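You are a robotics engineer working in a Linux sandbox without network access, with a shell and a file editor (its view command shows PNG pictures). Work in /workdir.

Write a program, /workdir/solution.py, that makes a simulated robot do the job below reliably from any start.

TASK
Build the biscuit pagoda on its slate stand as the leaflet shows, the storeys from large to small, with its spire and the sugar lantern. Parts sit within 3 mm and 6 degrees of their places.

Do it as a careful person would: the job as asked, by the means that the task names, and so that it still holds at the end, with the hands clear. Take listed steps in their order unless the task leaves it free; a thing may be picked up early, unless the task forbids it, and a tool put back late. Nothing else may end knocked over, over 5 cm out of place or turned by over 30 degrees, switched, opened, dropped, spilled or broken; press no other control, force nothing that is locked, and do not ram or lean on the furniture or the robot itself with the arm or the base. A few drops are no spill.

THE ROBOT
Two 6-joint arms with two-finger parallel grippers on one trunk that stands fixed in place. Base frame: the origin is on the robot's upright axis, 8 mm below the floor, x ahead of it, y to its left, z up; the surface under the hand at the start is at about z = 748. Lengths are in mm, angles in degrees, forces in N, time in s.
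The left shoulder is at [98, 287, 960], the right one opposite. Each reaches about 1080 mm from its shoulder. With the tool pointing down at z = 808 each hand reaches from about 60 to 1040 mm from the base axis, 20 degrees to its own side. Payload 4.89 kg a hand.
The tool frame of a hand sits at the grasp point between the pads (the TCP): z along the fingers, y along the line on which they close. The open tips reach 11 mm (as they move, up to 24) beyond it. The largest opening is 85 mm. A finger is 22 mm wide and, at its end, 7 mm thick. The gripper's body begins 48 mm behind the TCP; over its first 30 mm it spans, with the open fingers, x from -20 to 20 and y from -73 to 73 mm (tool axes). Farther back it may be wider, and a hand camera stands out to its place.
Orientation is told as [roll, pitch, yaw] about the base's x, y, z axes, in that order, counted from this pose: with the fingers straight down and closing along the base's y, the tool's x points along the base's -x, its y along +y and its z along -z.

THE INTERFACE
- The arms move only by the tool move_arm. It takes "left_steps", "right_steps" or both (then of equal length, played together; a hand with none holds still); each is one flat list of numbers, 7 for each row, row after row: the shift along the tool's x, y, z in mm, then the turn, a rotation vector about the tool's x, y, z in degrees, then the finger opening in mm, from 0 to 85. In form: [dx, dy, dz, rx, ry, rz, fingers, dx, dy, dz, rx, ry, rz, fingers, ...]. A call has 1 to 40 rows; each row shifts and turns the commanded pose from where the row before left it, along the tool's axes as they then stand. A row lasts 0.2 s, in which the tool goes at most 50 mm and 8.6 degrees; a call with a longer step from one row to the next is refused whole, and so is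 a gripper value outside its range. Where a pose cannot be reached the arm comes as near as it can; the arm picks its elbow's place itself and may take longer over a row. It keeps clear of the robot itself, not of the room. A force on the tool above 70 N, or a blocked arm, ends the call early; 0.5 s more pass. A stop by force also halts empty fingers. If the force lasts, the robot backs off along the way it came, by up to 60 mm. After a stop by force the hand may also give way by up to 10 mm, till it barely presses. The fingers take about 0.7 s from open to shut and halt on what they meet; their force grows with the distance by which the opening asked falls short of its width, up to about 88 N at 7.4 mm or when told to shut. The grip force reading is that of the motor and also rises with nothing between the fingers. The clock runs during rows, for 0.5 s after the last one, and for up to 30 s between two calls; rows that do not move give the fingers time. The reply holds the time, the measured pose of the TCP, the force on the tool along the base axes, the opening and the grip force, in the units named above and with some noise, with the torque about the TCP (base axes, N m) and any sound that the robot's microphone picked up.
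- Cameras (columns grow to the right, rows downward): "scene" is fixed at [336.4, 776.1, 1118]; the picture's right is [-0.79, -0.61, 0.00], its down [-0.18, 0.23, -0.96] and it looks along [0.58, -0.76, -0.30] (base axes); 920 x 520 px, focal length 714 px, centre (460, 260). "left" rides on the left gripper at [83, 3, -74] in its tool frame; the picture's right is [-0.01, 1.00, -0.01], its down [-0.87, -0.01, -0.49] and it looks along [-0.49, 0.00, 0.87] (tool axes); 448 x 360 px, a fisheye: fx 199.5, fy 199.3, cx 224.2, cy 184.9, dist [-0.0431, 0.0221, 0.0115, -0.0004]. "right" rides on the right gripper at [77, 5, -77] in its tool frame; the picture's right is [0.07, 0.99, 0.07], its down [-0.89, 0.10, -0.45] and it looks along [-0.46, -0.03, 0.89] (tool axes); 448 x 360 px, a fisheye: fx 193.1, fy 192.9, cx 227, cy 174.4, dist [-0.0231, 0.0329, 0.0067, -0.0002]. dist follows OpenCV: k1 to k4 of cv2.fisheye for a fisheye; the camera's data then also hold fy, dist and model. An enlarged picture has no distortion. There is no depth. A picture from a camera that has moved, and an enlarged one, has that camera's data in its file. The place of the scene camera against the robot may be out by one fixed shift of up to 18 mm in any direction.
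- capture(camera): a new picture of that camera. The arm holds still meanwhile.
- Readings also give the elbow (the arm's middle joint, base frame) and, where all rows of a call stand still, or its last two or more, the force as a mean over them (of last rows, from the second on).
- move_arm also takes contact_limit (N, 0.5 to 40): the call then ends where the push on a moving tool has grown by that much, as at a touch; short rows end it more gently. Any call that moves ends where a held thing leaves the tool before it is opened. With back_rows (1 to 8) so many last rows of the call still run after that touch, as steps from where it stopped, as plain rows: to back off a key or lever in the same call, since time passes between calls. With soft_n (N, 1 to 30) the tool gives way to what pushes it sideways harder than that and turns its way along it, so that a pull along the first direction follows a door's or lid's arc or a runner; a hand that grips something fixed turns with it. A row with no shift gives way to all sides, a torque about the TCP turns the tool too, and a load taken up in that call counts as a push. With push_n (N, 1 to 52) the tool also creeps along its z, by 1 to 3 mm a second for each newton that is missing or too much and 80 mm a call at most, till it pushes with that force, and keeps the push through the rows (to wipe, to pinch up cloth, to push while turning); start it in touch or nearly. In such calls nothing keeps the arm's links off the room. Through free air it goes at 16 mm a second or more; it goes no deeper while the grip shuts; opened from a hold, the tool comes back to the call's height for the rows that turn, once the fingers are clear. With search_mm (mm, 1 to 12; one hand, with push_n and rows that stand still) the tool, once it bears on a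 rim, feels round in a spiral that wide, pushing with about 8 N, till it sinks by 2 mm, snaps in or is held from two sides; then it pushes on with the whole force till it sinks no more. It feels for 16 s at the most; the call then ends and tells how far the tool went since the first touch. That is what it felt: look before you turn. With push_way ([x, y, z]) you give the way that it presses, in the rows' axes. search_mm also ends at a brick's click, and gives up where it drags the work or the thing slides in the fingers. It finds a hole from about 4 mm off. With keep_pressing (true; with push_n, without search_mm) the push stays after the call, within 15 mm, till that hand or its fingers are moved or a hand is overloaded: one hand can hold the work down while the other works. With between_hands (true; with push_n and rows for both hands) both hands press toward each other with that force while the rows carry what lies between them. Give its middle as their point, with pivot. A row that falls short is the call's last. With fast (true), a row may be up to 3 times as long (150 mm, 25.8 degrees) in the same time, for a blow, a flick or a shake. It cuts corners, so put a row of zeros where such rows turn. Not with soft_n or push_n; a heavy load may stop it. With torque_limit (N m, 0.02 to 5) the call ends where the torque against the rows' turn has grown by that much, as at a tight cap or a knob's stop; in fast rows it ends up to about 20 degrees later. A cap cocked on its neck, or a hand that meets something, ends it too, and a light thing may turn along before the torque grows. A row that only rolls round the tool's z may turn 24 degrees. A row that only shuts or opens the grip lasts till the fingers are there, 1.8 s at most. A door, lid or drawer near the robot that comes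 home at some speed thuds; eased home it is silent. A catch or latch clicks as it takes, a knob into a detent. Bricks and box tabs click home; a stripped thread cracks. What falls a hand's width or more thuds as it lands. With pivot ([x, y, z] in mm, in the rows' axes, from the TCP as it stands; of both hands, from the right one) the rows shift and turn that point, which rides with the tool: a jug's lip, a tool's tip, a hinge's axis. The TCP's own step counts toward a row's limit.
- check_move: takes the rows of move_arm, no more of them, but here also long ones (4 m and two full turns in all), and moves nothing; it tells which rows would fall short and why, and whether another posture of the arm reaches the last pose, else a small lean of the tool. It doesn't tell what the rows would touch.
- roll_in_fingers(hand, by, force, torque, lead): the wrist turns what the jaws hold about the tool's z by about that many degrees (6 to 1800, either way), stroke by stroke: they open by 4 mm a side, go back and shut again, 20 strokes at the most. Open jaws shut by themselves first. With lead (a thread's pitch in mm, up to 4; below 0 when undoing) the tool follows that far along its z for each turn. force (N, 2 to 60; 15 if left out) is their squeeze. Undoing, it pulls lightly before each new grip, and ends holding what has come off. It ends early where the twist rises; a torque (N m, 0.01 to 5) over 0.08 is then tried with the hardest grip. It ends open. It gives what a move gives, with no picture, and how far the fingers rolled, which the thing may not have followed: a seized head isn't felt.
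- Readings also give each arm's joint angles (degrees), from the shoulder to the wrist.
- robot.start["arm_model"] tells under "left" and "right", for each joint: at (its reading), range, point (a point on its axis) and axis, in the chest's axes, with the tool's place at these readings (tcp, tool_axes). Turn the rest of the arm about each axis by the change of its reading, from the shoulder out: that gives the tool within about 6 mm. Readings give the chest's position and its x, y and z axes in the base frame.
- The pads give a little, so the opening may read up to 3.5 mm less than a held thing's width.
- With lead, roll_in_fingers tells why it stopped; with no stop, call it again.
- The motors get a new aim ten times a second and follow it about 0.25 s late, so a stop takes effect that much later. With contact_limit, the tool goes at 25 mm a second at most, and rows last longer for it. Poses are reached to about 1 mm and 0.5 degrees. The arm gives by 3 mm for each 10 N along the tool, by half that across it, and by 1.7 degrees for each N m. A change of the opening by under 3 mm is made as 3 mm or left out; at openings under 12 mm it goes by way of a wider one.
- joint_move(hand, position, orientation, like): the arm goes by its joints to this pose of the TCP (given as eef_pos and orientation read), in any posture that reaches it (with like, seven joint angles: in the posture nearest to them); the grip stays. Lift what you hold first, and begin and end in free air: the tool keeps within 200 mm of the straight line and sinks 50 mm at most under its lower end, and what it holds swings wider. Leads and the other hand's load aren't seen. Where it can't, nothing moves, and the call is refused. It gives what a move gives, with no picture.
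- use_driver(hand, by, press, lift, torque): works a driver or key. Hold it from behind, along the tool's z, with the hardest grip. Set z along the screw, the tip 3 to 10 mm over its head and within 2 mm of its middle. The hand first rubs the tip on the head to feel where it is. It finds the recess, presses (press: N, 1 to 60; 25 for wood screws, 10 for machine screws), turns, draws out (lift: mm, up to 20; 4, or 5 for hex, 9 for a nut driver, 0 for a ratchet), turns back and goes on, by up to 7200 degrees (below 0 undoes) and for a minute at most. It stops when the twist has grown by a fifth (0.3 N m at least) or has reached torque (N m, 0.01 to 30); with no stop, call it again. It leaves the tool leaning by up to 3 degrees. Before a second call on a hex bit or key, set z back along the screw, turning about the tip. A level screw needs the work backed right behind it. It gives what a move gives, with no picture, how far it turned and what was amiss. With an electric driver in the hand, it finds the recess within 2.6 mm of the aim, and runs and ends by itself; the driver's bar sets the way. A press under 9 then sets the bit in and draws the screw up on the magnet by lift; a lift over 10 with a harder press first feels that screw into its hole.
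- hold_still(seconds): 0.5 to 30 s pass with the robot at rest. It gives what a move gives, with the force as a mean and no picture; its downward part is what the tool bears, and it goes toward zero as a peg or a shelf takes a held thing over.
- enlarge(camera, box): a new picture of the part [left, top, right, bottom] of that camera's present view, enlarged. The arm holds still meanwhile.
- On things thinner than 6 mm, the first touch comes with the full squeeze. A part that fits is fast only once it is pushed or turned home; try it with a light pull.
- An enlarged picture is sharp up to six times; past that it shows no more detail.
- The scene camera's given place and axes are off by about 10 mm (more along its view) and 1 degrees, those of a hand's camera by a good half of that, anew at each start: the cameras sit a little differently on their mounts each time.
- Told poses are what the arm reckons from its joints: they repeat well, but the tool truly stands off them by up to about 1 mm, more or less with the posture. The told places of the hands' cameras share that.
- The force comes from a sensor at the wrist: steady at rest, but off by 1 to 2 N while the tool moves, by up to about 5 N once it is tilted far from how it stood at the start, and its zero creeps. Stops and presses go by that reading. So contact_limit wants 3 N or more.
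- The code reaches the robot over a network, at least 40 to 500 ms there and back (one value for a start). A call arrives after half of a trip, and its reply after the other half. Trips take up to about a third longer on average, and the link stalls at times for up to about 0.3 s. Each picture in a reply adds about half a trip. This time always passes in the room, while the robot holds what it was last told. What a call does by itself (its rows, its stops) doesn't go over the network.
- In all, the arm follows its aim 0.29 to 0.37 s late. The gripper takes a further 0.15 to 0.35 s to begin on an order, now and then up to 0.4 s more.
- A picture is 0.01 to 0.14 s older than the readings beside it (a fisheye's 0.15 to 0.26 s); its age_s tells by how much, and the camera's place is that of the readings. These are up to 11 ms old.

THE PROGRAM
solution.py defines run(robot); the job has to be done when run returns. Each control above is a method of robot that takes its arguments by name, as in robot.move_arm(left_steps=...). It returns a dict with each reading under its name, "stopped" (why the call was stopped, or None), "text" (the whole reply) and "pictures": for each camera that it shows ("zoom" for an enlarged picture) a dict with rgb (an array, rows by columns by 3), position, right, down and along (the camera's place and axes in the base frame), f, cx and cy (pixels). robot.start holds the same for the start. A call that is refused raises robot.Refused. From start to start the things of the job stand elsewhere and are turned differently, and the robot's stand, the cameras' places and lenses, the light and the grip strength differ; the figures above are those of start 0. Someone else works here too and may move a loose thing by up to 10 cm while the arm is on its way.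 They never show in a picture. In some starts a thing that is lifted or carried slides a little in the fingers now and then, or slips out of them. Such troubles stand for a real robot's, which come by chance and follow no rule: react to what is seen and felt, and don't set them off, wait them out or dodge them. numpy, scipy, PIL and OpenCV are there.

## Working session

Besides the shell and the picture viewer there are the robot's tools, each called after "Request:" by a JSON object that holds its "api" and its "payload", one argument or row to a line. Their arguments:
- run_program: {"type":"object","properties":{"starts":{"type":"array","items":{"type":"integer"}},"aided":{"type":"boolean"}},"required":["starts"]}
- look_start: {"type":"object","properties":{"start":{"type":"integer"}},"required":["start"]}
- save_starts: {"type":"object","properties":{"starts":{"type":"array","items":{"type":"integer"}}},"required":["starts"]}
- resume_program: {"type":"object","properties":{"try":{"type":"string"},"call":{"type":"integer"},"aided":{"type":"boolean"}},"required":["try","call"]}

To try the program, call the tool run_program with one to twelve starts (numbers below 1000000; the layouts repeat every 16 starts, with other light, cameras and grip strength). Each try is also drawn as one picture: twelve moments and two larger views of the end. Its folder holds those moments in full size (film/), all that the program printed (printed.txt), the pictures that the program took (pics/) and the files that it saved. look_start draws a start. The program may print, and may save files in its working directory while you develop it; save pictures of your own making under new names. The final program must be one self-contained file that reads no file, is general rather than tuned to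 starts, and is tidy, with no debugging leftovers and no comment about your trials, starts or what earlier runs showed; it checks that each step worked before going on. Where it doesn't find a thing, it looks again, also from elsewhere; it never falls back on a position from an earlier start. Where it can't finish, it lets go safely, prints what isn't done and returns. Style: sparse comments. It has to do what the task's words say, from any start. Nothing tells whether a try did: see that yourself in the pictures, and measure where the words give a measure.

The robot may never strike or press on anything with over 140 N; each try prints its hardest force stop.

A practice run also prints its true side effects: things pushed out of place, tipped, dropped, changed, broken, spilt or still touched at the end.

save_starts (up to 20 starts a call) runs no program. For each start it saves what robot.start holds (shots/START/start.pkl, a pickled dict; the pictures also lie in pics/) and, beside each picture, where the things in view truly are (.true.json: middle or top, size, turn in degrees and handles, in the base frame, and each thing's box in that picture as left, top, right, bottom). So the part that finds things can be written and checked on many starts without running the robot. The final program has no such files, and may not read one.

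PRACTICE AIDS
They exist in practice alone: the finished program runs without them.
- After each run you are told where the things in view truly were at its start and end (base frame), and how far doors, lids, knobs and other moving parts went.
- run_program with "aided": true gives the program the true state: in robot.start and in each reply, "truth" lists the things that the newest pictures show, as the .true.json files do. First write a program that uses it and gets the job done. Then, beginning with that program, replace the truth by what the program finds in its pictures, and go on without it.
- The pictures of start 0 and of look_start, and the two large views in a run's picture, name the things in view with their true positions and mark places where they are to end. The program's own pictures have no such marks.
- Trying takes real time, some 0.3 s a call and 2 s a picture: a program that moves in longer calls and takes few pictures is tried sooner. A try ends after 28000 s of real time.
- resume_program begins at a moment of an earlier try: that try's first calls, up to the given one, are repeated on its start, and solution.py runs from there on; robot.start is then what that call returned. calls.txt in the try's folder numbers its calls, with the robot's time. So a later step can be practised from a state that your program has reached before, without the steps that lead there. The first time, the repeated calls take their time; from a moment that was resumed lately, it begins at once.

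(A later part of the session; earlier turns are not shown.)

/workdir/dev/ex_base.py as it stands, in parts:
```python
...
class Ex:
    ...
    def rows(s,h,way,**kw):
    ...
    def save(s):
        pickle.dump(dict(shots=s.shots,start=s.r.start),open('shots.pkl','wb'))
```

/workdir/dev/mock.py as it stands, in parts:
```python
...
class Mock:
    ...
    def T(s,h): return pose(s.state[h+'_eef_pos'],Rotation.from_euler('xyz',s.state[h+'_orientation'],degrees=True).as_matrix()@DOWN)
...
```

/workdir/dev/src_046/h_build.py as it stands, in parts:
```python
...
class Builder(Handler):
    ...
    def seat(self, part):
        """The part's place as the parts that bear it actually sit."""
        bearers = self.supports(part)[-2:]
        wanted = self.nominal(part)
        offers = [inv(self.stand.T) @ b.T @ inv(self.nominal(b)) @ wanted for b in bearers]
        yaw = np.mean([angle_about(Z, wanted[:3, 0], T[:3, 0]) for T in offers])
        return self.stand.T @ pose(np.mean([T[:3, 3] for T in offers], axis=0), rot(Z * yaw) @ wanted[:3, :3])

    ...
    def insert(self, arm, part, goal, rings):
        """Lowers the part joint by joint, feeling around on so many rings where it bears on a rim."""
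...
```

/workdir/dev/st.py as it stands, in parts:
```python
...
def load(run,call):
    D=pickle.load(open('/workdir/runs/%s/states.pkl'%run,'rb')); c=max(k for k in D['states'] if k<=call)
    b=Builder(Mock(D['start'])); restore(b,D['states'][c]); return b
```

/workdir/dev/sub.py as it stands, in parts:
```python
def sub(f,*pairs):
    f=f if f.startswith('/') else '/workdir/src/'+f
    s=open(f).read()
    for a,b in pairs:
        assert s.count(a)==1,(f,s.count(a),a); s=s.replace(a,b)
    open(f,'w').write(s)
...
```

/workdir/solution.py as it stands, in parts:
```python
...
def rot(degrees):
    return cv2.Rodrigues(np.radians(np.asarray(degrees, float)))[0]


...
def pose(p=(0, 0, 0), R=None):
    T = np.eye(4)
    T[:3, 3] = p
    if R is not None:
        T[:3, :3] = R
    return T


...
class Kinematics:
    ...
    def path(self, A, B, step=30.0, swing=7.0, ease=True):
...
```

```bash
cd /workdir && python dev/rgrips.py lantern 035 >/dev/null; python - <<'E'
import pickle
print(' | '.join('%s k%.1f sq%.1f F%.0f'%(r[6][:3],r[0]*.15,r[1]-r[2],r[4]) for r in pickle.load(open('/tmp/rows.pkl','rb'))))
E
python dev/summ.py 046_start100 | cut -c1-200; grep -n "SETBACK" runs/046_start100/log.txt | cut -c1-120;  grep -E "= measure large wall, slot down|< strayed|< probe|< insert" runs/046_start100/log.txt | head -32 | sed -E 's/hold.*//; s/ +/ /g' | cut -c1-170
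```

```text
035 k5.5 sq3.2 F17 | 035 k6.8 sq3.2 F19 | 035 k3.7 sq3.2 F18 | 035 k10.2 sq3.2 F16 | 035 k8.6 sq3.2 F13 | 035 k9.8 sq3.2 F20 | 035 k11.5 sq3.2 F18 | 035 k9.5 sq3.2 F14 | 035 k10.9 sq3.2 F18 | 035 k10.7 sq3.2 F19 | 035 k10.7 sq3.2 F16 | 046 k2.8 sq5.3 F18 | 046 k9.2 sq3.3 F13 | 046 k9.3 sq3.3 F16 | 046 k7.2 sq3.5 F18 | 046 k3.5 sq4.6 F18 | 046 k3.5 sq4.6 F18 | 046 k7.9 sq3.5 F23 | 046 k9.8 sq3.2 F12 | 046 k7.5 sq3.5 F26 | 046 k10.1 sq3.2 F24 | 046 k6.3 sq3.7 F18
046_start100 L:lwu@217 F2 m3 p1(0.0) T 0.3/0.1 | L:lwd@282 F2 m3 p3(1.1) T 2.3/3.7 | L:lwd@379 F3 m3 p3(-0.1) T 0.3/0.2 | R:lr@466 F4,5 m3 p1(-0.1) T 0.3/0.2 | L:mwu@523 F2 m3 p1(-0.1) T 0.6/0.0 | L:m
463:[378 730] !! SETBACK in place the large wall, slot down does not sit right
[267 555] < probe True cpu 0.0
[269 555] < strayed [0.28 0.15 0.04] cpu 0.3
[271 559] < insert True cpu 0.3
[307 627] = measure large wall, slot down True [306, 307] q 0.95 0.96 0.90 rel [-0.83 0.51 65.52] [-0.13 0.22 -0.01] 
[319 644] = measure large wall, slot down True [312, 315, 318, 319] q 0.92 0.97 0.92 rel [ 0.13 -0.04 54.45] [-0.19 0.2 -0.04] 
[336 667] < probe True cpu 0.0
[338 667] < strayed [-0.23 -0.4 -0.01] cpu 0.3
[348 684] < probe True cpu 0.0
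[350 684] < strayed [-0.26 -0.2 -0.11] cpu 0.3
[363 705] < probe True cpu 0.0
[365 705] < strayed [ 0.4 -0.46 1.06] cpu 0.3
[367 708] < insert True cpu 1.0
[378 730] = measure large wall, slot down True [374, 377, 378] q 0.95 0.95 0.88 rel [-0.72 0. 2.21] [-0.02 -3.68 -0.16] 
[404 783] = measure large wall, slot down True [403, 404] q 0.93 0.96 0.90 rel [-0.04 0.05 64.39] [ 0.77 -0.03 0.15] 
[414 797] = measure large wall, slot down True [407, 410, 413, 414] q 0.90 0.97 0.92 rel [-0.09 -0.14 54.82] [0.25 0.05 0.21] 
[426 814] < probe True cpu 0.0
[428 814] < strayed [-0.06 -0.15 -0.17] cpu 0.3
[437 829] < probe True cpu 0.0
[439 829] < strayed [-0.04 -0.04 -0.21] cpu 0.3
[451 848] < probe True cpu 0.0
[453 848] < strayed [ 0.03 -0.26 -0.14] cpu 0.2
[455 852] < insert True cpu 0.9
[466 874] = measure large wall, slot down True [462, 465, 466] q 0.94 0.89 0.92 rel [ 0.06 -0.31 0.02] [ 0.06 0.07 -0.14] 
[508 943] < probe True cpu 0.0
[510 943] < strayed [ 0.65 0.51 -0.05] cpu 0.3
[512 946] < insert True cpu 0.3
[571 1045] < probe True cpu 0.0
[573 1045] < strayed [ 0.1 -0.24 -0.1 ] cpu 0.3
[575 1048] < insert True cpu 0.3
[635 1151] < probe True cpu 0.0
[637 1151] < strayed [ 0.08 -0.29 -0.55] cpu 0.3
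[647 1168] < probe True cpu 0.0
```

```bash
cd /workdir && python - <<'E'
import sys; sys.path.insert(0,'dev')
from sub import sub
sub('h_build.py',
 ('''"""The part's place as the parts that bear it actually sit."""''','''"""The part's place as its bearers actually sit, drawn a little toward the plan so that their play doesn't add up."""'''),
 ("        return self.stand.T @ pose(np.mean([T[:3, 3] for T in offers], axis=0), rot(Z * yaw) @ wanted[:3, :3])",
  "        place = 0.88 * np.mean([T[:3, 3] for T in offers], axis=0) + 0.12 * wanted[:3, 3]\n        return self.stand.T @ pose(place, rot(Z * yaw) @ wanted[:3, :3])"))
E
python dev/mock.py 5 2>&1 | tail -1; cat src/*.py > solution.py && python -c "import solution" && cp solution.py dev/solution_047.py && md5sum solution.py
```

```text
5 11 lwu:L0/0 lwd:L0/0 lr:R12/12 mwu:L0/0 mwd:L0/0 mr:R12/12 swu:L0/0 swd:L0/0 sr:L6/6 sl:R14/15 s:R14/14(7s) calls 561 rows 3057 pics 169 27s
09ca60c91370a7be80ed466a26be1cfd  solution.py
```

Request:
{"api": "run_program", "payload": {
  "starts": [108,109,110,111,112,113,114,115,116,117]
}}

```text
start 108: the program ran to its end; ended at 2090 s after 1010 calls; force stops 0; side effects: none; picture: runs/047_start108/film.png
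truly, at the start (base frame, mm): slate pagoda stand middle [764.0, 144.0, 773.0], turned -179.0 degrees; large wall biscuit middle [740.0, 333.0, 794.0], turned 84.0 degrees; large chocolate roof middle [925.0, -63.0, 774.0], turned 79.0 degrees; large wall biscuit middle [930.0, 434.0, 794.0], turned 84.0 degrees; middle wall biscuit middle [842.0, 444.0, 794.0], turned 84.0 degrees; small wall biscuit middle [753.0, 453.0, 794.0], turned 84.0 degrees; middle chocolate roof middle [906.0, -215.0, 774.0], turned 105.0 degrees; small wall biscuit middle [829.0, 323.0, 794.0], turned 84.0 degrees; small chocolate roof middle [767.0, -56.0, 774.0], turned 174.0 degrees; middle wall biscuit middle [917.0, 313.0, 794.0], turned 84.0 degrees; gilded chocolate spire middle [694.0, -151.0, 798.0], turned -13.0 degrees; sugar lantern middle [750.0, -282.0, 793.0], turned -69.0 degrees; biscuit holder middle [835.0, 383.0, 768.0], turned -96.0 degrees; ornament holder middle [769.0, -206.0, 769.0], turned -90.0 degrees
truly, at the end (base frame, mm): slate pagoda stand middle [764.0, 144.0, 773.0], turned -179.0 degrees; large wall biscuit middle [788.0, 144.0, 804.0], turned -88.0 degrees; large chocolate roof middle [787.0, 144.0, 835.0], turned 92.0 degrees; large wall biscuit middle [787.0, 144.0, 804.0], turned 2.0 degrees; middle wall biscuit middle [787.0, 144.0, 867.0], turned -89.0 degrees; small wall biscuit middle [787.0, 145.0, 931.0], turned 2.0 degrees; middle chocolate roof middle [787.0, 145.0, 899.0], turned 91.0 degrees; small wall biscuit middle [787.0, 145.0, 931.0], turned -88.0 degrees; small chocolate roof middle [786.0, 145.0, 962.0], turned -179.0 degrees; middle wall biscuit middle [787.0, 144.0, 867.0], turned 1.0 degrees; gilded chocolate spire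 middle [786.0, 145.0, 1000.0], turned 14.0 degrees; sugar lantern middle [694.0, 175.0, 797.0], turned -117.0 degrees; ornament holder middle [769.0, -206.0, 769.0], turned -90.0 degrees; biscuit holder middle [835.0, 383.0, 768.0], turned -96.0 degrees
The pagoda is built, with its spire and lantern.

start 109: the program ran to its end; ended at 1788 s after 1022 calls; force stops 0; side effects: none; picture: runs/047_start109/film.png
truly, at the start (base frame, mm): slate pagoda stand middle [874.0, 74.0, 770.0], turned 171.0 degrees; large wall biscuit middle [916.0, 443.0, 791.0], turned -74.0 degrees; large chocolate roof middle [949.0, -104.0, 771.0], turned -172.0 degrees; large wall biscuit middle [780.0, 280.0, 791.0], turned -74.0 degrees; middle wall biscuit middle [864.0, 303.0, 791.0], turned -74.0 degrees; small wall biscuit middle [949.0, 327.0, 791.0], turned 106.0 degrees; middle chocolate roof middle [963.0, -251.0, 771.0], turned 160.0 degrees; small wall biscuit middle [832.0, 419.0, 791.0], turned -74.0 degrees; small chocolate roof middle [798.0, -87.0, 771.0], turned 71.0 degrees; middle wall biscuit middle [747.0, 395.0, 791.0], turned -74.0 degrees; gilded chocolate spire middle [748.0, -250.0, 795.0], turned -16.0 degrees; sugar lantern middle [1050.0, -249.0, 790.0], turned 10.0 degrees; biscuit holder middle [848.0, 361.0, 765.0], turned 106.0 degrees; white prep board middle [863.0, 93.0, 753.0], turned -86.0 degrees; ornament holder middle [806.0, -245.0, 767.0], turned -86.0 degrees
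truly, at the end (base frame, mm): slate pagoda stand middle [874.0, 74.0, 770.0], turned 171.0 degrees; large wall biscuit middle [897.0, 70.0, 800.0], turned -99.0 degrees; large chocolate roof middle [897.0, 70.0, 832.0], turned 171.0 degrees; large wall biscuit middle [897.0, 70.0, 800.0], turned -9.0 degrees; middle wall biscuit middle [897.0, 70.0, 863.0], turned -99.0 degrees; small wall biscuit middle [897.0, 71.0, 926.0], turned 171.0 degrees; middle chocolate roof middle [897.0, 71.0, 895.0], turned 171.0 degrees; small wall biscuit middle [896.0, 71.0, 926.0], turned -99.0 degrees; small chocolate roof middle [897.0, 71.0, 957.0], turned 81.0 degrees; middle wall biscuit middle [897.0, 70.0, 863.0], turned -9.0 degrees; gilded chocolate spire middle [897.0, 70.0, 995.0], turned 0.0 degrees; sugar lantern middle [812.0, 117.0, 793.0], turned 26.0 degrees; ornament holder middle [806.0, -245.0, 767.0], turned -86.0 degrees; biscuit holder middle [848.0, 361.0, 765.0], turned 106.0 degrees
Setback: the stand has moved.
Setback: the stand has moved.
The pagoda is built, with its spire and lantern.

start 110: the program ran to its end; ended at 1880 s after 962 calls; force stops 0; side effects: none; picture: runs/047_start110/film.png
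truly, at the start (base frame, mm): slate pagoda stand middle [732.0, 31.0, 769.0], turned -151.0 degrees; large wall biscuit middle [752.0, 282.0, 790.0], turned 76.0 degrees; large chocolate roof middle [936.0, -159.0, 769.0], turned 178.0 degrees; large wall biscuit middle [956.0, 358.0, 790.0], turned 76.0 degrees; middle wall biscuit middle [869.0, 380.0, 790.0], turned 77.0 degrees; small wall biscuit middle [782.0, 401.0, 790.0], turned 76.0 degrees; middle chocolate roof middle [935.0, -293.0, 769.0], turned 86.0 degrees; small wall biscuit middle [840.0, 260.0, 790.0], turned 76.0 degrees; small chocolate roof middle [761.0, -153.0, 769.0], turned -66.0 degrees; middle wall biscuit middle [927.0, 239.0, 790.0], turned 76.0 degrees; gilded chocolate spire middle [631.0, -207.0, 753.0], turned 93.0 degrees; sugar lantern middle [655.0, -262.0, 760.0], turned -93.0 degrees; ornament holder middle [778.0, -299.0, 765.0], turned -89.0 degrees; biscuit holder middle [854.0, 320.0, 764.0], turned -104.0 degrees; white prep board middle [847.0, 53.0, 751.0], turned -89.0 degrees
truly, at the end (base frame, mm): slate pagoda stand middle [732.0, 31.0, 769.0], turned -151.0 degrees; large wall biscuit middle [752.0, 43.0, 800.0], turned 119.0 degrees; large chocolate roof middle [752.0, 43.0, 832.0], turned -151.0 degrees; large wall biscuit middle [752.0, 43.0, 800.0], turned 29.0 degrees; middle wall biscuit middle [752.0, 42.0, 864.0], turned 119.0 degrees; small wall biscuit middle [752.0, 43.0, 928.0], turned 29.0 degrees; middle chocolate roof middle [752.0, 43.0, 896.0], turned 119.0 degrees; small wall biscuit middle [752.0, 43.0, 928.0], turned 119.0 degrees; small chocolate roof middle [752.0, 43.0, 961.0], turned -61.0 degrees; middle wall biscuit middle [752.0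, 43.0, 864.0], turned 29.0 degrees; gilded chocolate spire middle [752.0, 43.0, 999.0], turned -108.0 degrees; sugar lantern middle [654.0, 25.0, 793.0], turned 74.0 degrees; ornament holder middle [778.0, -299.0, 765.0], turned -89.0 degrees; biscuit holder middle [854.0, 320.0, 764.0], turned -104.0 degrees
The pagoda is built, with its spire and lantern.

start 111: the program ran to its end; ended at 1939 s after 989 calls; force stops 0; side effects: none; picture: runs/047_start111/film.png
truly, at the start (base frame, mm): slate pagoda stand middle [750.0, 170.0, 772.0], turned -152.0 degrees; large wall biscuit middle [738.0, 330.0, 793.0], turned 97.0 degrees; large chocolate roof middle [921.0, -1.0, 773.0], turned 78.0 degrees; large wall biscuit middle [898.0, 471.0, 793.0], turned 97.0 degrees; middle wall biscuit middle [810.0, 460.0, 793.0], turned 97.0 degrees; small wall biscuit middle [723.0, 449.0, 793.0], turned 97.0 degrees; middle chocolate roof middle [920.0, -158.0, 773.0], turned 142.0 degrees; small wall biscuit middle [825.0, 341.0, 793.0], turned 97.0 degrees; small chocolate roof middle [752.0, -45.0, 773.0], turned 87.0 degrees; middle wall biscuit middle [913.0, 352.0, 793.0], turned 97.0 degrees; gilded chocolate spire middle [712.0, -155.0, 797.0], turned -124.0 degrees; sugar lantern middle [824.0, -150.0, 792.0], turned 142.0 degrees; ornament holder middle [768.0, -175.0, 768.0], turned -88.0 degrees; biscuit holder middle [818.0, 401.0, 767.0], turned -83.0 degrees
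truly, at the end (base frame, mm): slate pagoda stand middle [750.0, 170.0, 772.0], turned -152.0 degrees; large wall biscuit middle [771.0, 181.0, 802.0], turned 118.0 degrees; large chocolate roof middle [771.0, 181.0, 834.0], turned 118.0 degrees; large wall biscuit middle [771.0, 181.0, 802.0], turned 28.0 degrees; middle wall biscuit middle [771.0, 182.0, 865.0], turned -62.0 degrees; small wall biscuit middle [772.0, 181.0, 928.0], turned 29.0 degrees; middle chocolate roof middle [772.0, 182.0, 897.0], turned 119.0 degrees; small wall biscuit middle [772.0, 181.0, 928.0], turned 119.0 degrees; small chocolate roof middle [772.0, 181.0, 960.0], turned 119.0 degrees; middle wall biscuit middle [771.0, 181.0, 865.0], turned -152.0 degrees; gilded chocolate spire middle [772.0, 182.0, 997.0], turned -96.0 degrees; sugar lantern middle [674.0, 166.0, 795.0], turned 118.0 degrees; ornament holder middle [768.0, -175.0, 768.0], turned -88.0 degrees; biscuit holder middle [818.0, 401.0, 767.0], turned -83.0 degrees
The pagoda is built, with its spire and lantern.

start 112: the program ran to its end; ended at 1817 s after 953 calls; force stops 0; side effects: none; picture: runs/047_start112/film.png
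truly, at the start (base frame, mm): slate pagoda stand middle [799.0, 161.0, 771.0], turned -105.0 degrees; large wall biscuit middle [745.0, 346.0, 793.0], turned 76.0 degrees; large chocolate roof middle [908.0, -77.0, 772.0], turned 176.0 degrees; large wall biscuit middle [950.0, 421.0, 793.0], turned 76.0 degrees; middle wall biscuit middle [863.0, 443.0, 793.0], turned 76.0 degrees; small wall biscuit middle [775.0, 465.0, 793.0], turned 76.0 degrees; middle chocolate roof middle [888.0, -216.0, 772.0], turned 169.0 degrees; small wall biscuit middle [833.0, 324.0, 793.0], turned 76.0 degrees; small chocolate roof middle [732.0, -56.0, 772.0], turned 36.0 degrees; middle wall biscuit middle [920.0, 302.0, 793.0], turned 76.0 degrees; gilded chocolate spire middle [652.0, -166.0, 785.0], turned 119.0 degrees; sugar lantern middle [821.0, -284.0, 791.0], turned -80.0 degrees; biscuit holder middle [848.0, 383.0, 766.0], turned -104.0 degrees; ornament holder middle [756.0, -200.0, 767.0], turned -90.0 degrees
truly, at the end (base frame, mm): slate pagoda stand middle [799.0, 161.0, 771.0], turned -105.0 degrees; large wall biscuit middle [805.0, 184.0, 802.0], turned -15.0 degrees; large chocolate roof middle [805.0, 184.0, 834.0], turned 165.0 degrees; large wall biscuit middle [805.0, 184.0, 802.0], turned 75.0 degrees; middle wall biscuit middle [805.0, 184.0, 866.0], turned -15.0 degrees; small wall biscuit middle [805.0, 184.0, 931.0], turned 75.0 degrees; middle chocolate roof middle [805.0, 184.0, 899.0], turned -105.0 degrees; small wall biscuit middle [805.0, 184.0, 931.0], turned 165.0 degrees; small chocolate roof middle [805.0, 184.0, 963.0], turned 75.0 degrees; middle wall biscuit middle [805.0, 184.0, 866.0], turned 75.0 degrees; gilded chocolate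 spire middle [805.0, 184.0, 1001.0], turned 151.0 degrees; sugar lantern middle [749.0, 101.0, 795.0], turned -55.0 degrees; ornament holder middle [756.0, -200.0, 767.0], turned -90.0 degrees; biscuit holder middle [848.0, 383.0, 766.0], turned -104.0 degrees
The pagoda is built, with its spire and lantern.

start 113: the program ran to its end; ended at 1764 s after 1005 calls; force stops 0; side effects: none; picture: runs/047_start113/film.png
truly, at the start (base frame, mm): slate pagoda stand middle [817.0, 89.0, 760.0], turned 14.0 degrees; large wall biscuit middle [968.0, 378.0, 783.0], turned -118.0 degrees; large chocolate roof middle [917.0, -101.0, 761.0], turned 89.0 degrees; large wall biscuit middle [743.0, 353.0, 783.0], turned -118.0 degrees; middle wall biscuit middle [826.0, 309.0, 783.0], turned -118.0 degrees; small wall biscuit middle [908.0, 265.0, 783.0], turned -118.0 degrees; middle chocolate roof middle [908.0, -236.0, 761.0], turned -91.0 degrees; small wall biscuit middle [886.0, 422.0, 783.0], turned -118.0 degrees; small chocolate roof middle [766.0, -76.0, 761.0], turned 164.0 degrees; middle wall biscuit middle [804.0, 466.0, 783.0], turned -118.0 degrees; gilded chocolate spire middle [1022.0, -221.0, 776.0], turned 101.0 degrees; sugar lantern middle [816.0, -272.0, 781.0], turned 112.0 degrees; ornament holder middle [764.0, -238.0, 757.0], turned -91.0 degrees; white prep board middle [849.0, 92.0, 743.0], turned -91.0 degrees
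truly, at the end (base frame, mm): slate pagoda stand middle [817.0, 89.0, 760.0], turned 14.0 degrees; large wall biscuit middle [792.0, 83.0, 793.0], turned 104.0 degrees; large chocolate roof middle [792.0, 83.0, 826.0], turned 104.0 degrees; large wall biscuit middle [792.0, 84.0, 793.0], turned -166.0 degrees; middle wall biscuit middle [792.0, 83.0, 860.0], turned -76.0 degrees; small wall biscuit middle [791.0, 83.0, 926.0], turned -167.0 degrees; middle chocolate roof middle [791.0, 83.0, 893.0], turned -76.0 degrees; small wall biscuit middle [791.0, 82.0, 926.0], turned 104.0 degrees; small chocolate roof middle [791.0, 82.0, 960.0], turned -166.0 degrees; middle wall biscuit middle [791.0, 83.0, 860.0], turned -166.0 degrees; gilded chocolate spire middle [791.0, 83.0, 1000.0], turned 125.0 degrees; sugar lantern middle [897.0, 73.0, 785.0], turned 44.0 degrees; ornament holder middle [764.0, -238.0, 757.0], turned -91.0 degrees; biscuit holder middle [856.0, 366.0, 755.0], turned 62.0 degrees
The pagoda is built, with its spire and lantern.

start 114: the program ran to its end; ended at 2182 s after 1005 calls; force stops 0; side effects: none; picture: runs/047_start114/film.png
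truly, at the start (base frame, mm): slate pagoda stand middle [904.0, 81.0, 758.0], turned -16.0 degrees; large wall biscuit middle [934.0, 183.0, 780.0], turned 156.0 degrees; large chocolate roof middle [938.0, -187.0, 759.0], turned -108.0 degrees; large wall biscuit middle [897.0, 394.0, 780.0], turned 156.0 degrees; middle wall biscuit middle [860.0, 314.0, 780.0], turned 156.0 degrees; small wall biscuit middle [824.0, 233.0, 780.0], turned -25.0 degrees; middle chocolate roof middle [920.0, -325.0, 759.0], turned -108.0 degrees; small wall biscuit middle [970.0, 264.0, 780.0], turned 156.0 degrees; small chocolate roof middle [776.0, -180.0, 759.0], turned -102.0 degrees; middle wall biscuit middle [1007.0, 344.0, 780.0], turned 156.0 degrees; gilded chocolate spire middle [633.0, -333.0, 743.0], turned 81.0 degrees; sugar lantern middle [780.0, -471.0, 766.0], turned 38.0 degrees; ornament holder middle [777.0, -303.0, 755.0], turned -95.0 degrees; white prep board middle [882.0, 28.0, 741.0], turned -95.0 degrees
truly, at the end (base frame, mm): slate pagoda stand middle [904.0, 81.0, 758.0], turned -16.0 degrees; large wall biscuit middle [882.0, 88.0, 789.0], turned 74.0 degrees; large chocolate roof middle [882.0, 87.0, 821.0], turned -16.0 degrees; large wall biscuit middle [882.0, 88.0, 789.0], turned 164.0 degrees; middle wall biscuit middle [882.0, 87.0, 852.0], turned -106.0 degrees; small wall biscuit middle [881.0, 87.0, 916.0], turned -16.0 degrees; middle chocolate roof middle [882.0, 88.0, 884.0], turned -16.0 degrees; small wall biscuit middle [881.0, 87.0, 916.0], turned 74.0 degrees; small chocolate roof middle [881.0, 87.0, 947.0], turned -106.0 degrees; middle wall biscuit middle [882.0, 87.0, 852.0], turned 164.0 degrees; gilded chocolate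 spire middle [881.0, 87.0, 985.0], turned -73.0 degrees; sugar lantern middle [963.0, 31.0, 782.0], turned 30.0 degrees; ornament holder middle [777.0, -303.0, 755.0], turned -95.0 degrees
The pagoda is built, with its spire and lantern.

start 115: the program ran to its end; ended at 2034 s after 966 calls; force stops 0; side effects: none; picture: runs/047_start115/film.png
truly, at the start (base frame, mm): slate pagoda stand middle [812.0, 184.0, 760.0], turned -80.0 degrees; large wall biscuit middle [870.0, 567.0, 782.0], turned -61.0 degrees; large chocolate roof middle [925.0, -3.0, 761.0], turned -96.0 degrees; large wall biscuit middle [773.0, 370.0, 782.0], turned -61.0 degrees; middle wall biscuit middle [852.0, 414.0, 782.0], turned -61.0 degrees; small wall biscuit middle [931.0, 459.0, 782.0], turned -61.0 degrees; middle chocolate roof middle [924.0, -145.0, 761.0], turned 179.0 degrees; small wall biscuit middle [791.0, 522.0, 782.0], turned -61.0 degrees; small chocolate roof middle [774.0, 3.0, 761.0], turned 102.0 degrees; middle wall biscuit middle [712.0, 478.0, 782.0], turned -61.0 degrees; gilded chocolate spire middle [824.0, -201.0, 786.0], turned -76.0 degrees; sugar lantern middle [748.0, -198.0, 784.0], turned -40.0 degrees; ornament holder middle [772.0, -144.0, 757.0], turned 38.0 degrees; biscuit holder middle [822.0, 468.0, 755.0], turned 119.0 degrees; white prep board middle [835.0, 193.0, 743.0], turned -88.0 degrees
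truly, at the end (base frame, mm): slate pagoda stand middle [812.0, 184.0, 760.0], turned -80.0 degrees; large wall biscuit middle [808.0, 207.0, 791.0], turned 10.0 degrees; large chocolate roof middle [808.0, 207.0, 824.0], turned -80.0 degrees; large wall biscuit middle [808.0, 207.0, 791.0], turned -80.0 degrees; middle wall biscuit middle [808.0, 207.0, 856.0], turned 10.0 degrees; small wall biscuit middle [809.0, 207.0, 921.0], turned -80.0 degrees; middle chocolate roof middle [808.0, 207.0, 889.0], turned -170.0 degrees; small wall biscuit middle [809.0, 207.0, 921.0], turned 10.0 degrees; small chocolate roof middle [808.0, 207.0, 953.0], turned 100.0 degrees; middle wall biscuit middle [808.0, 207.0, 856.0], turned -80.0 degrees; gilded chocolate spire middle [808.0, 207.0, 992.0], turned -51.0 degrees; sugar lantern middle [791.0, 108.0, 784.0], turned 23.0 degrees; ornament holder middle [772.0, -144.0, 757.0], turned 38.0 degrees; biscuit holder middle [822.0, 468.0, 755.0], turned 119.0 degrees
The pagoda is built, with its spire and lantern.

start 116: the program ran to its end; ended at 2093 s after 1042 calls; force stops 0; side effects: none; picture: runs/047_start116/film.png
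truly, at the start (base frame, mm): slate pagoda stand middle [871.0, 90.0, 758.0], turned 99.0 degrees; large wall biscuit middle [942.0, 385.0, 780.0], turned -100.0 degrees; large chocolate roof middle [932.0, -120.0, 759.0], turned 14.0 degrees; large wall biscuit middle [737.0, 293.0, 780.0], turned -100.0 degrees; middle wall biscuit middle [829.0, 277.0, 780.0], turned -100.0 degrees; small wall biscuit middle [920.0, 260.0, 780.0], turned -100.0 degrees; middle chocolate roof middle [905.0, -288.0, 759.0], turned 71.0 degrees; small wall biscuit middle [851.0, 401.0, 780.0], turned -100.0 degrees; small chocolate roof middle [762.0, -113.0, 759.0], turned -18.0 degrees; middle wall biscuit middle [760.0, 417.0, 780.0], turned -100.0 degrees; gilded chocolate spire middle [811.0, -396.0, 773.0], turned -64.0 degrees; sugar lantern middle [695.0, -304.0, 779.0], turned -131.0 degrees; biscuit holder middle [840.0, 339.0, 753.0], turned 80.0 degrees; ornament holder middle [774.0, -274.0, 754.0], turned -90.0 degrees
truly, at the end (base frame, mm): slate pagoda stand middle [871.0, 90.0, 758.0], turned 99.0 degrees; large wall biscuit middle [875.0, 66.0, 790.0], turned -171.0 degrees; large chocolate roof middle [875.0, 65.0, 823.0], turned 8.0 degrees; large wall biscuit middle [875.0, 66.0, 790.0], turned 99.0 degrees; middle wall biscuit middle [874.0, 65.0, 856.0], turned -172.0 degrees; small wall biscuit middle [874.0, 65.0, 922.0], turned -82.0 degrees; middle chocolate roof middle [874.0, 65.0, 889.0], turned 98.0 degrees; small wall biscuit middle [874.0, 65.0, 922.0], turned -172.0 degrees; small chocolate roof middle [874.0, 65.0, 955.0], turned 8.0 degrees; middle wall biscuit middle [874.0, 65.0, 856.0], turned 98.0 degrees; gilded chocolate spire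 middle [875.0, 64.0, 995.0], turned -36.0 degrees; sugar lantern middle [893.0, 167.0, 782.0], turned -128.0 degrees; ornament holder middle [774.0, -274.0, 754.0], turned -90.0 degrees; biscuit holder middle [840.0, 339.0, 753.0], turned 80.0 degrees
Setback: the small roof is no longer where it was.
The pagoda is built, with its spire and lantern.

start 117: the program ran to its end; ended at 2018 s after 970 calls; force stops 0; side effects: none; picture: runs/047_start117/film.png
truly, at the start (base frame, mm): slate pagoda stand middle [785.0, 113.0, 753.0], turned 157.0 degrees; large wall biscuit middle [959.0, 384.0, 775.0], turned -102.0 degrees; large chocolate roof middle [948.0, -108.0, 754.0], turned 177.0 degrees; large wall biscuit middle [755.0, 301.0, 775.0], turned -102.0 degrees; middle wall biscuit middle [844.0, 282.0, 775.0], turned -102.0 degrees; small wall biscuit middle [933.0, 262.0, 775.0], turned -102.0 degrees; middle chocolate roof middle [936.0, -296.0, 754.0], turned 150.0 degrees; small wall biscuit middle [870.0, 403.0, 775.0], turned -102.0 degrees; small chocolate roof middle [771.0, -132.0, 754.0], turned -93.0 degrees; middle wall biscuit middle [781.0, 422.0, 775.0], turned -102.0 degrees; gilded chocolate spire middle [846.0, -219.0, 780.0], turned 28.0 degrees; sugar lantern middle [895.0, -355.0, 774.0], turned 106.0 degrees; biscuit holder middle [857.0, 342.0, 748.0], turned 78.0 degrees; ornament holder middle [789.0, -274.0, 750.0], turned -88.0 degrees; white prep board middle [853.0, 82.0, 736.0], turned -88.0 degrees
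truly, at the end (base frame, mm): slate pagoda stand middle [785.0, 113.0, 753.0], turned 157.0 degrees; large wall biscuit middle [807.0, 104.0, 785.0], turned -113.0 degrees; large chocolate roof middle [807.0, 104.0, 817.0], turned -112.0 degrees; large wall biscuit middle [807.0, 104.0, 785.0], turned 157.0 degrees; middle wall biscuit middle [807.0, 104.0, 850.0], turned 68.0 degrees; small wall biscuit middle [807.0, 104.0, 915.0], turned 158.0 degrees; middle chocolate roof middle [807.0, 104.0, 882.0], turned -112.0 degrees; small wall biscuit middle [807.0, 104.0, 915.0], turned 68.0 degrees; small chocolate roof middle [807.0, 104.0, 947.0], turned -112.0 degrees; middle wall biscuit middle [807.0, 104.0, 850.0], turned 158.0 degrees; gilded chocolate spire middle [807.0, 104.0, 986.0], turned 56.0 degrees; sugar lantern middle [732.0, 172.0, 778.0], turned 123.0 degrees; ornament holder middle [789.0, -274.0, 750.0], turned -88.0 degrees; biscuit holder middle [857.0, 342.0, 748.0], turned 78.0 degrees
The pagoda is built, with its spire and lantern.
```

```bash
cd /workdir && md5sum solution.py dev/solution_047.py && wc -l solution.py && ls runs | tail -12 && ls runs/047_start109 && for d in runs/047_start*; do echo "== $d"; tail -n 12 $d/printed.txt; done; grep -n -i -E "truth|open\(|imwrite|np\.save|pickle|debug" solution.py
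```

```text
09ca60c91370a7be80ed466a26be1cfd  solution.py
09ca60c91370a7be80ed466a26be1cfd  dev/solution_047.py
2165 solution.py
046_start98
046_start99
047_start108
047_start109
047_start110
047_start111
047_start112
047_start113
047_start114
047_start115
047_start116
047_start117
calls.txt
film
film.png
pics
printed.txt
solution.py
== runs/047_start108
The pagoda is built, with its spire and lantern.
== runs/047_start109
Setback: the stand has moved.
Setback: the stand has moved.
The pagoda is built, with its spire and lantern.
== runs/047_start110
The pagoda is built, with its spire and lantern.
== runs/047_start111
The pagoda is built, with its spire and lantern.
== runs/047_start112
The pagoda is built, with its spire and lantern.
== runs/047_start113
The pagoda is built, with its spire and lantern.
== runs/047_start114
The pagoda is built, with its spire and lantern.
== runs/047_start115
The pagoda is built, with its spire and lantern.
== runs/047_start116
Setback: the small roof is no longer where it was.
The pagoda is built, with its spire and lantern.
== runs/047_start117
The pagoda is built, with its spire and lantern.
539:    def make_open(self):
```

View /workdir/runs/047_start109/film.png

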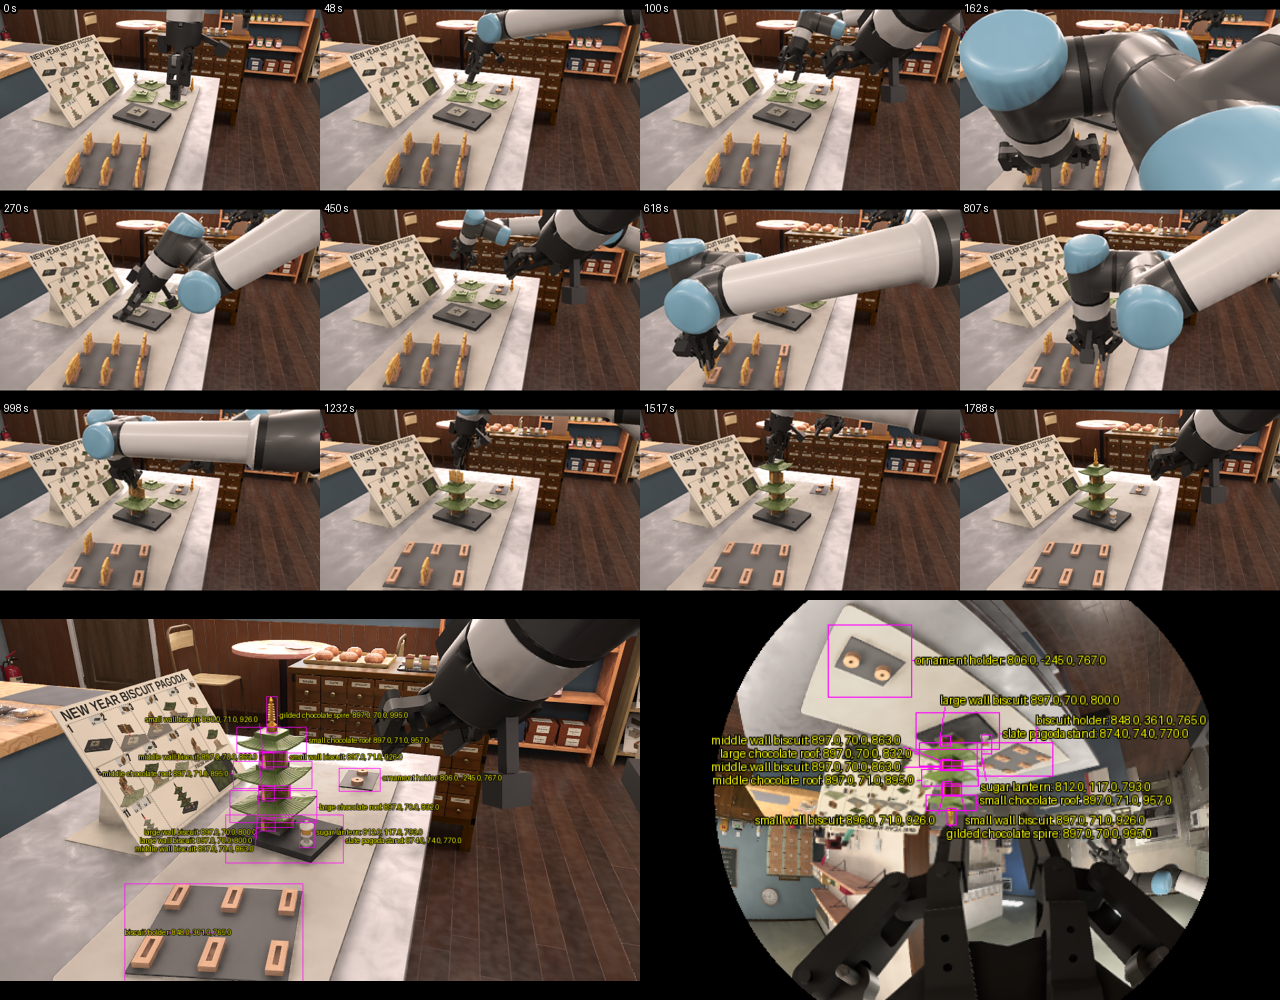

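View /workdir/runs/047_start116/film.png

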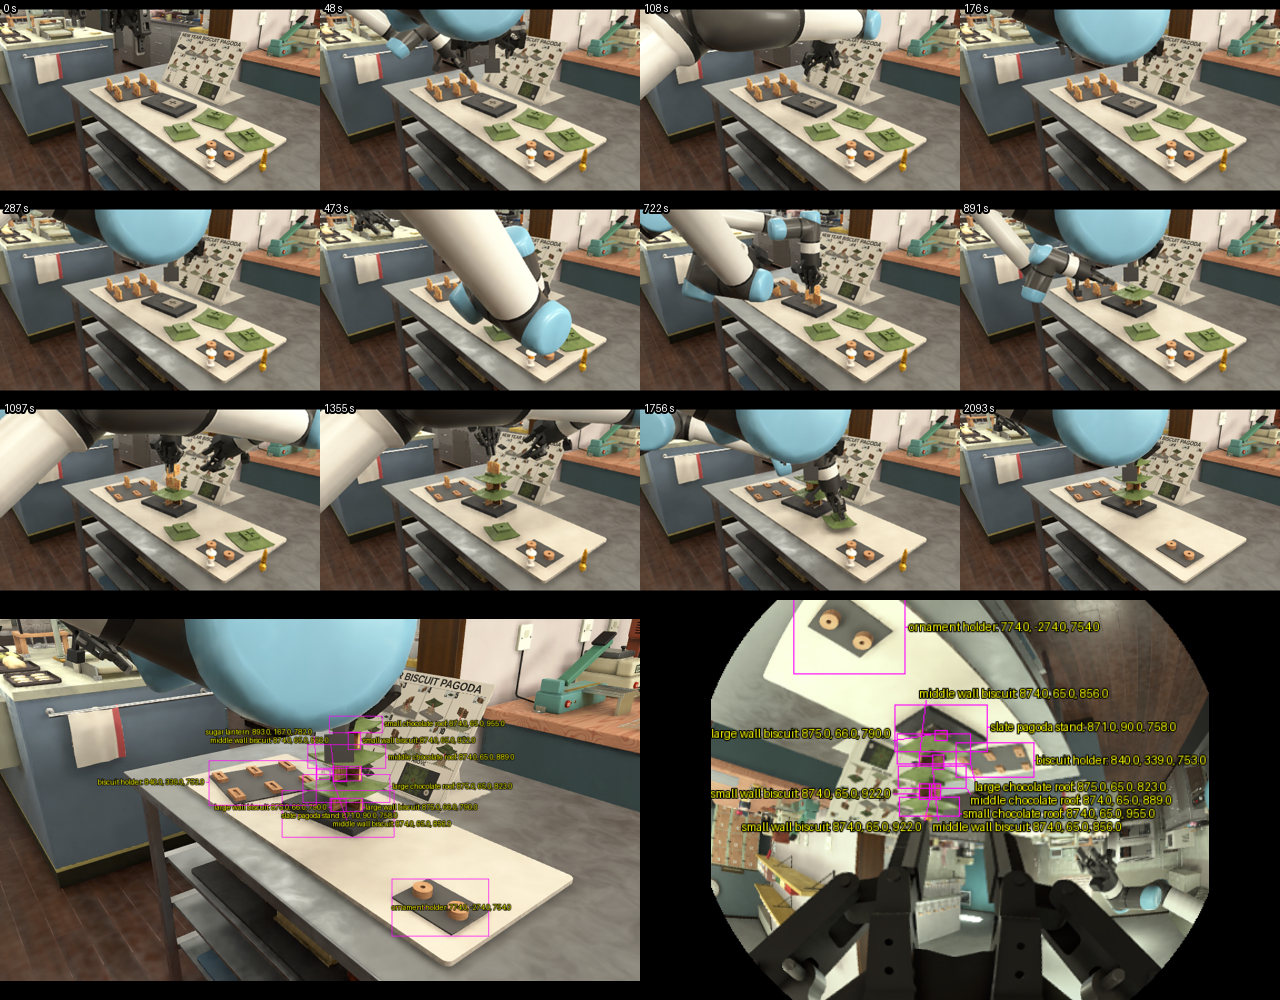

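```bash
cd /workdir && md5sum solution.py runs/047_start*/solution.py
```

```text
09ca60c91370a7be80ed466a26be1cfd  solution.py
09ca60c91370a7be80ed466a26be1cfd  runs/047_start108/solution.py
09ca60c91370a7be80ed466a26be1cfd  runs/047_start109/solution.py
09ca60c91370a7be80ed466a26be1cfd  runs/047_start110/solution.py
09ca60c91370a7be80ed466a26be1cfd  runs/047_start111/solution.py
09ca60c91370a7be80ed466a26be1cfd  runs/047_start112/solution.py
09ca60c91370a7be80ed466a26be1cfd  runs/047_start113/solution.py
09ca60c91370a7be80ed466a26be1cfd  runs/047_start114/solution.py
09ca60c91370a7be80ed466a26be1cfd  runs/047_start115/solution.py
09ca60c91370a7be80ed466a26be1cfd  runs/047_start116/solution.py
09ca60c91370a7be80ed466a26be1cfd  runs/047_start117/solution.py
```

```bash
cd /workdir && ls runs/047_start116/film; ls runs/047_start116/pics/*.png | tail -14; tail -n 12 runs/047_start116/calls.txt | cut -c1-200
python3 - <<'E'
import glob
from PIL import Image, ImageDraw
fs=sorted(glob.glob('runs/047_start116/pics/*.png'), key=lambda f:int(f.split('/')[-1].split('_')[0]))[-12:]
W=Image.new('RGB',(1600,1050))
for i,f in enumerate(fs):
    im=Image.open(f).convert('RGB'); im.thumbnail((400,350)); ImageDraw.Draw(im).text((3,3),f.split('/')[-1],fill=(255,255,0))
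    W.paste(im,((i%4)*400,(i//4)*350))
W.save('/tmp/last116.png')
E
```

```text
00_0s.png
01_48s.png
02_108s.png
03_176s.png
04_287s.png
05_473s.png
06_722s.png
07_891s.png
08_1097s.png
09_1355s.png
10_1756s.png
11_2093s.png
runs/047_start116/pics/943_zoom.png
runs/047_start116/pics/949_zoom.png
runs/047_start116/pics/950_zoom.png
runs/047_start116/pics/955_zoom.png
runs/047_start116/pics/958_zoom.png
runs/047_start116/pics/961_zoom.png
runs/047_start116/pics/962_zoom.png
runs/047_start116/pics/970_zoom.png
runs/047_start116/pics/971_zoom.png
runs/047_start116/pics/980_zoom.png
runs/047_start116/pics/983_zoom.png
runs/047_start116/pics/984_zoom.png
runs/047_start116/pics/989_zoom.png
runs/047_start116/pics/994_zoom.png
1031 2064.5 s enlarge
1032 2064.9 s enlarge
1033 2069.3 s move_arm
1034 2070.8 s hold_still
1035 2071.0 s enlarge
1036 2076.1 s move_arm
1037 2077.6 s hold_still
1038 2077.9 s enlarge
1039 2085.0 s move_arm
1040 2086.4 s hold_still
1041 2086.7 s enlarge
1042 2093.3 s move_arm
```

View /tmp/last116.png

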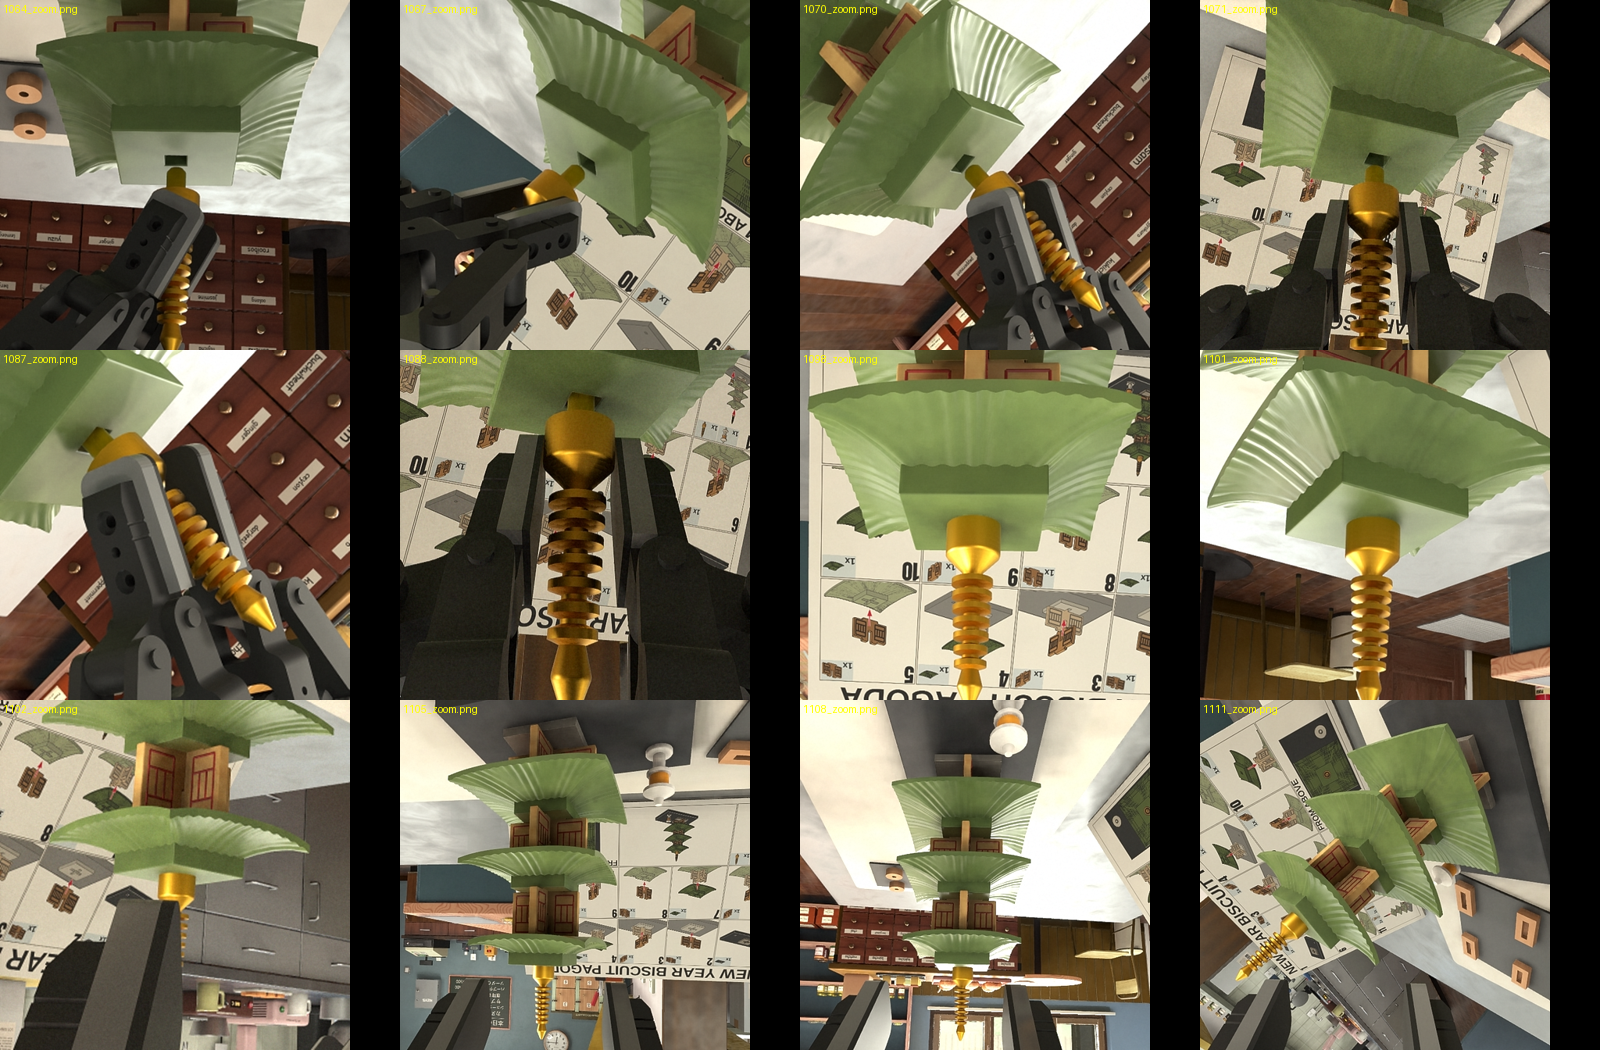

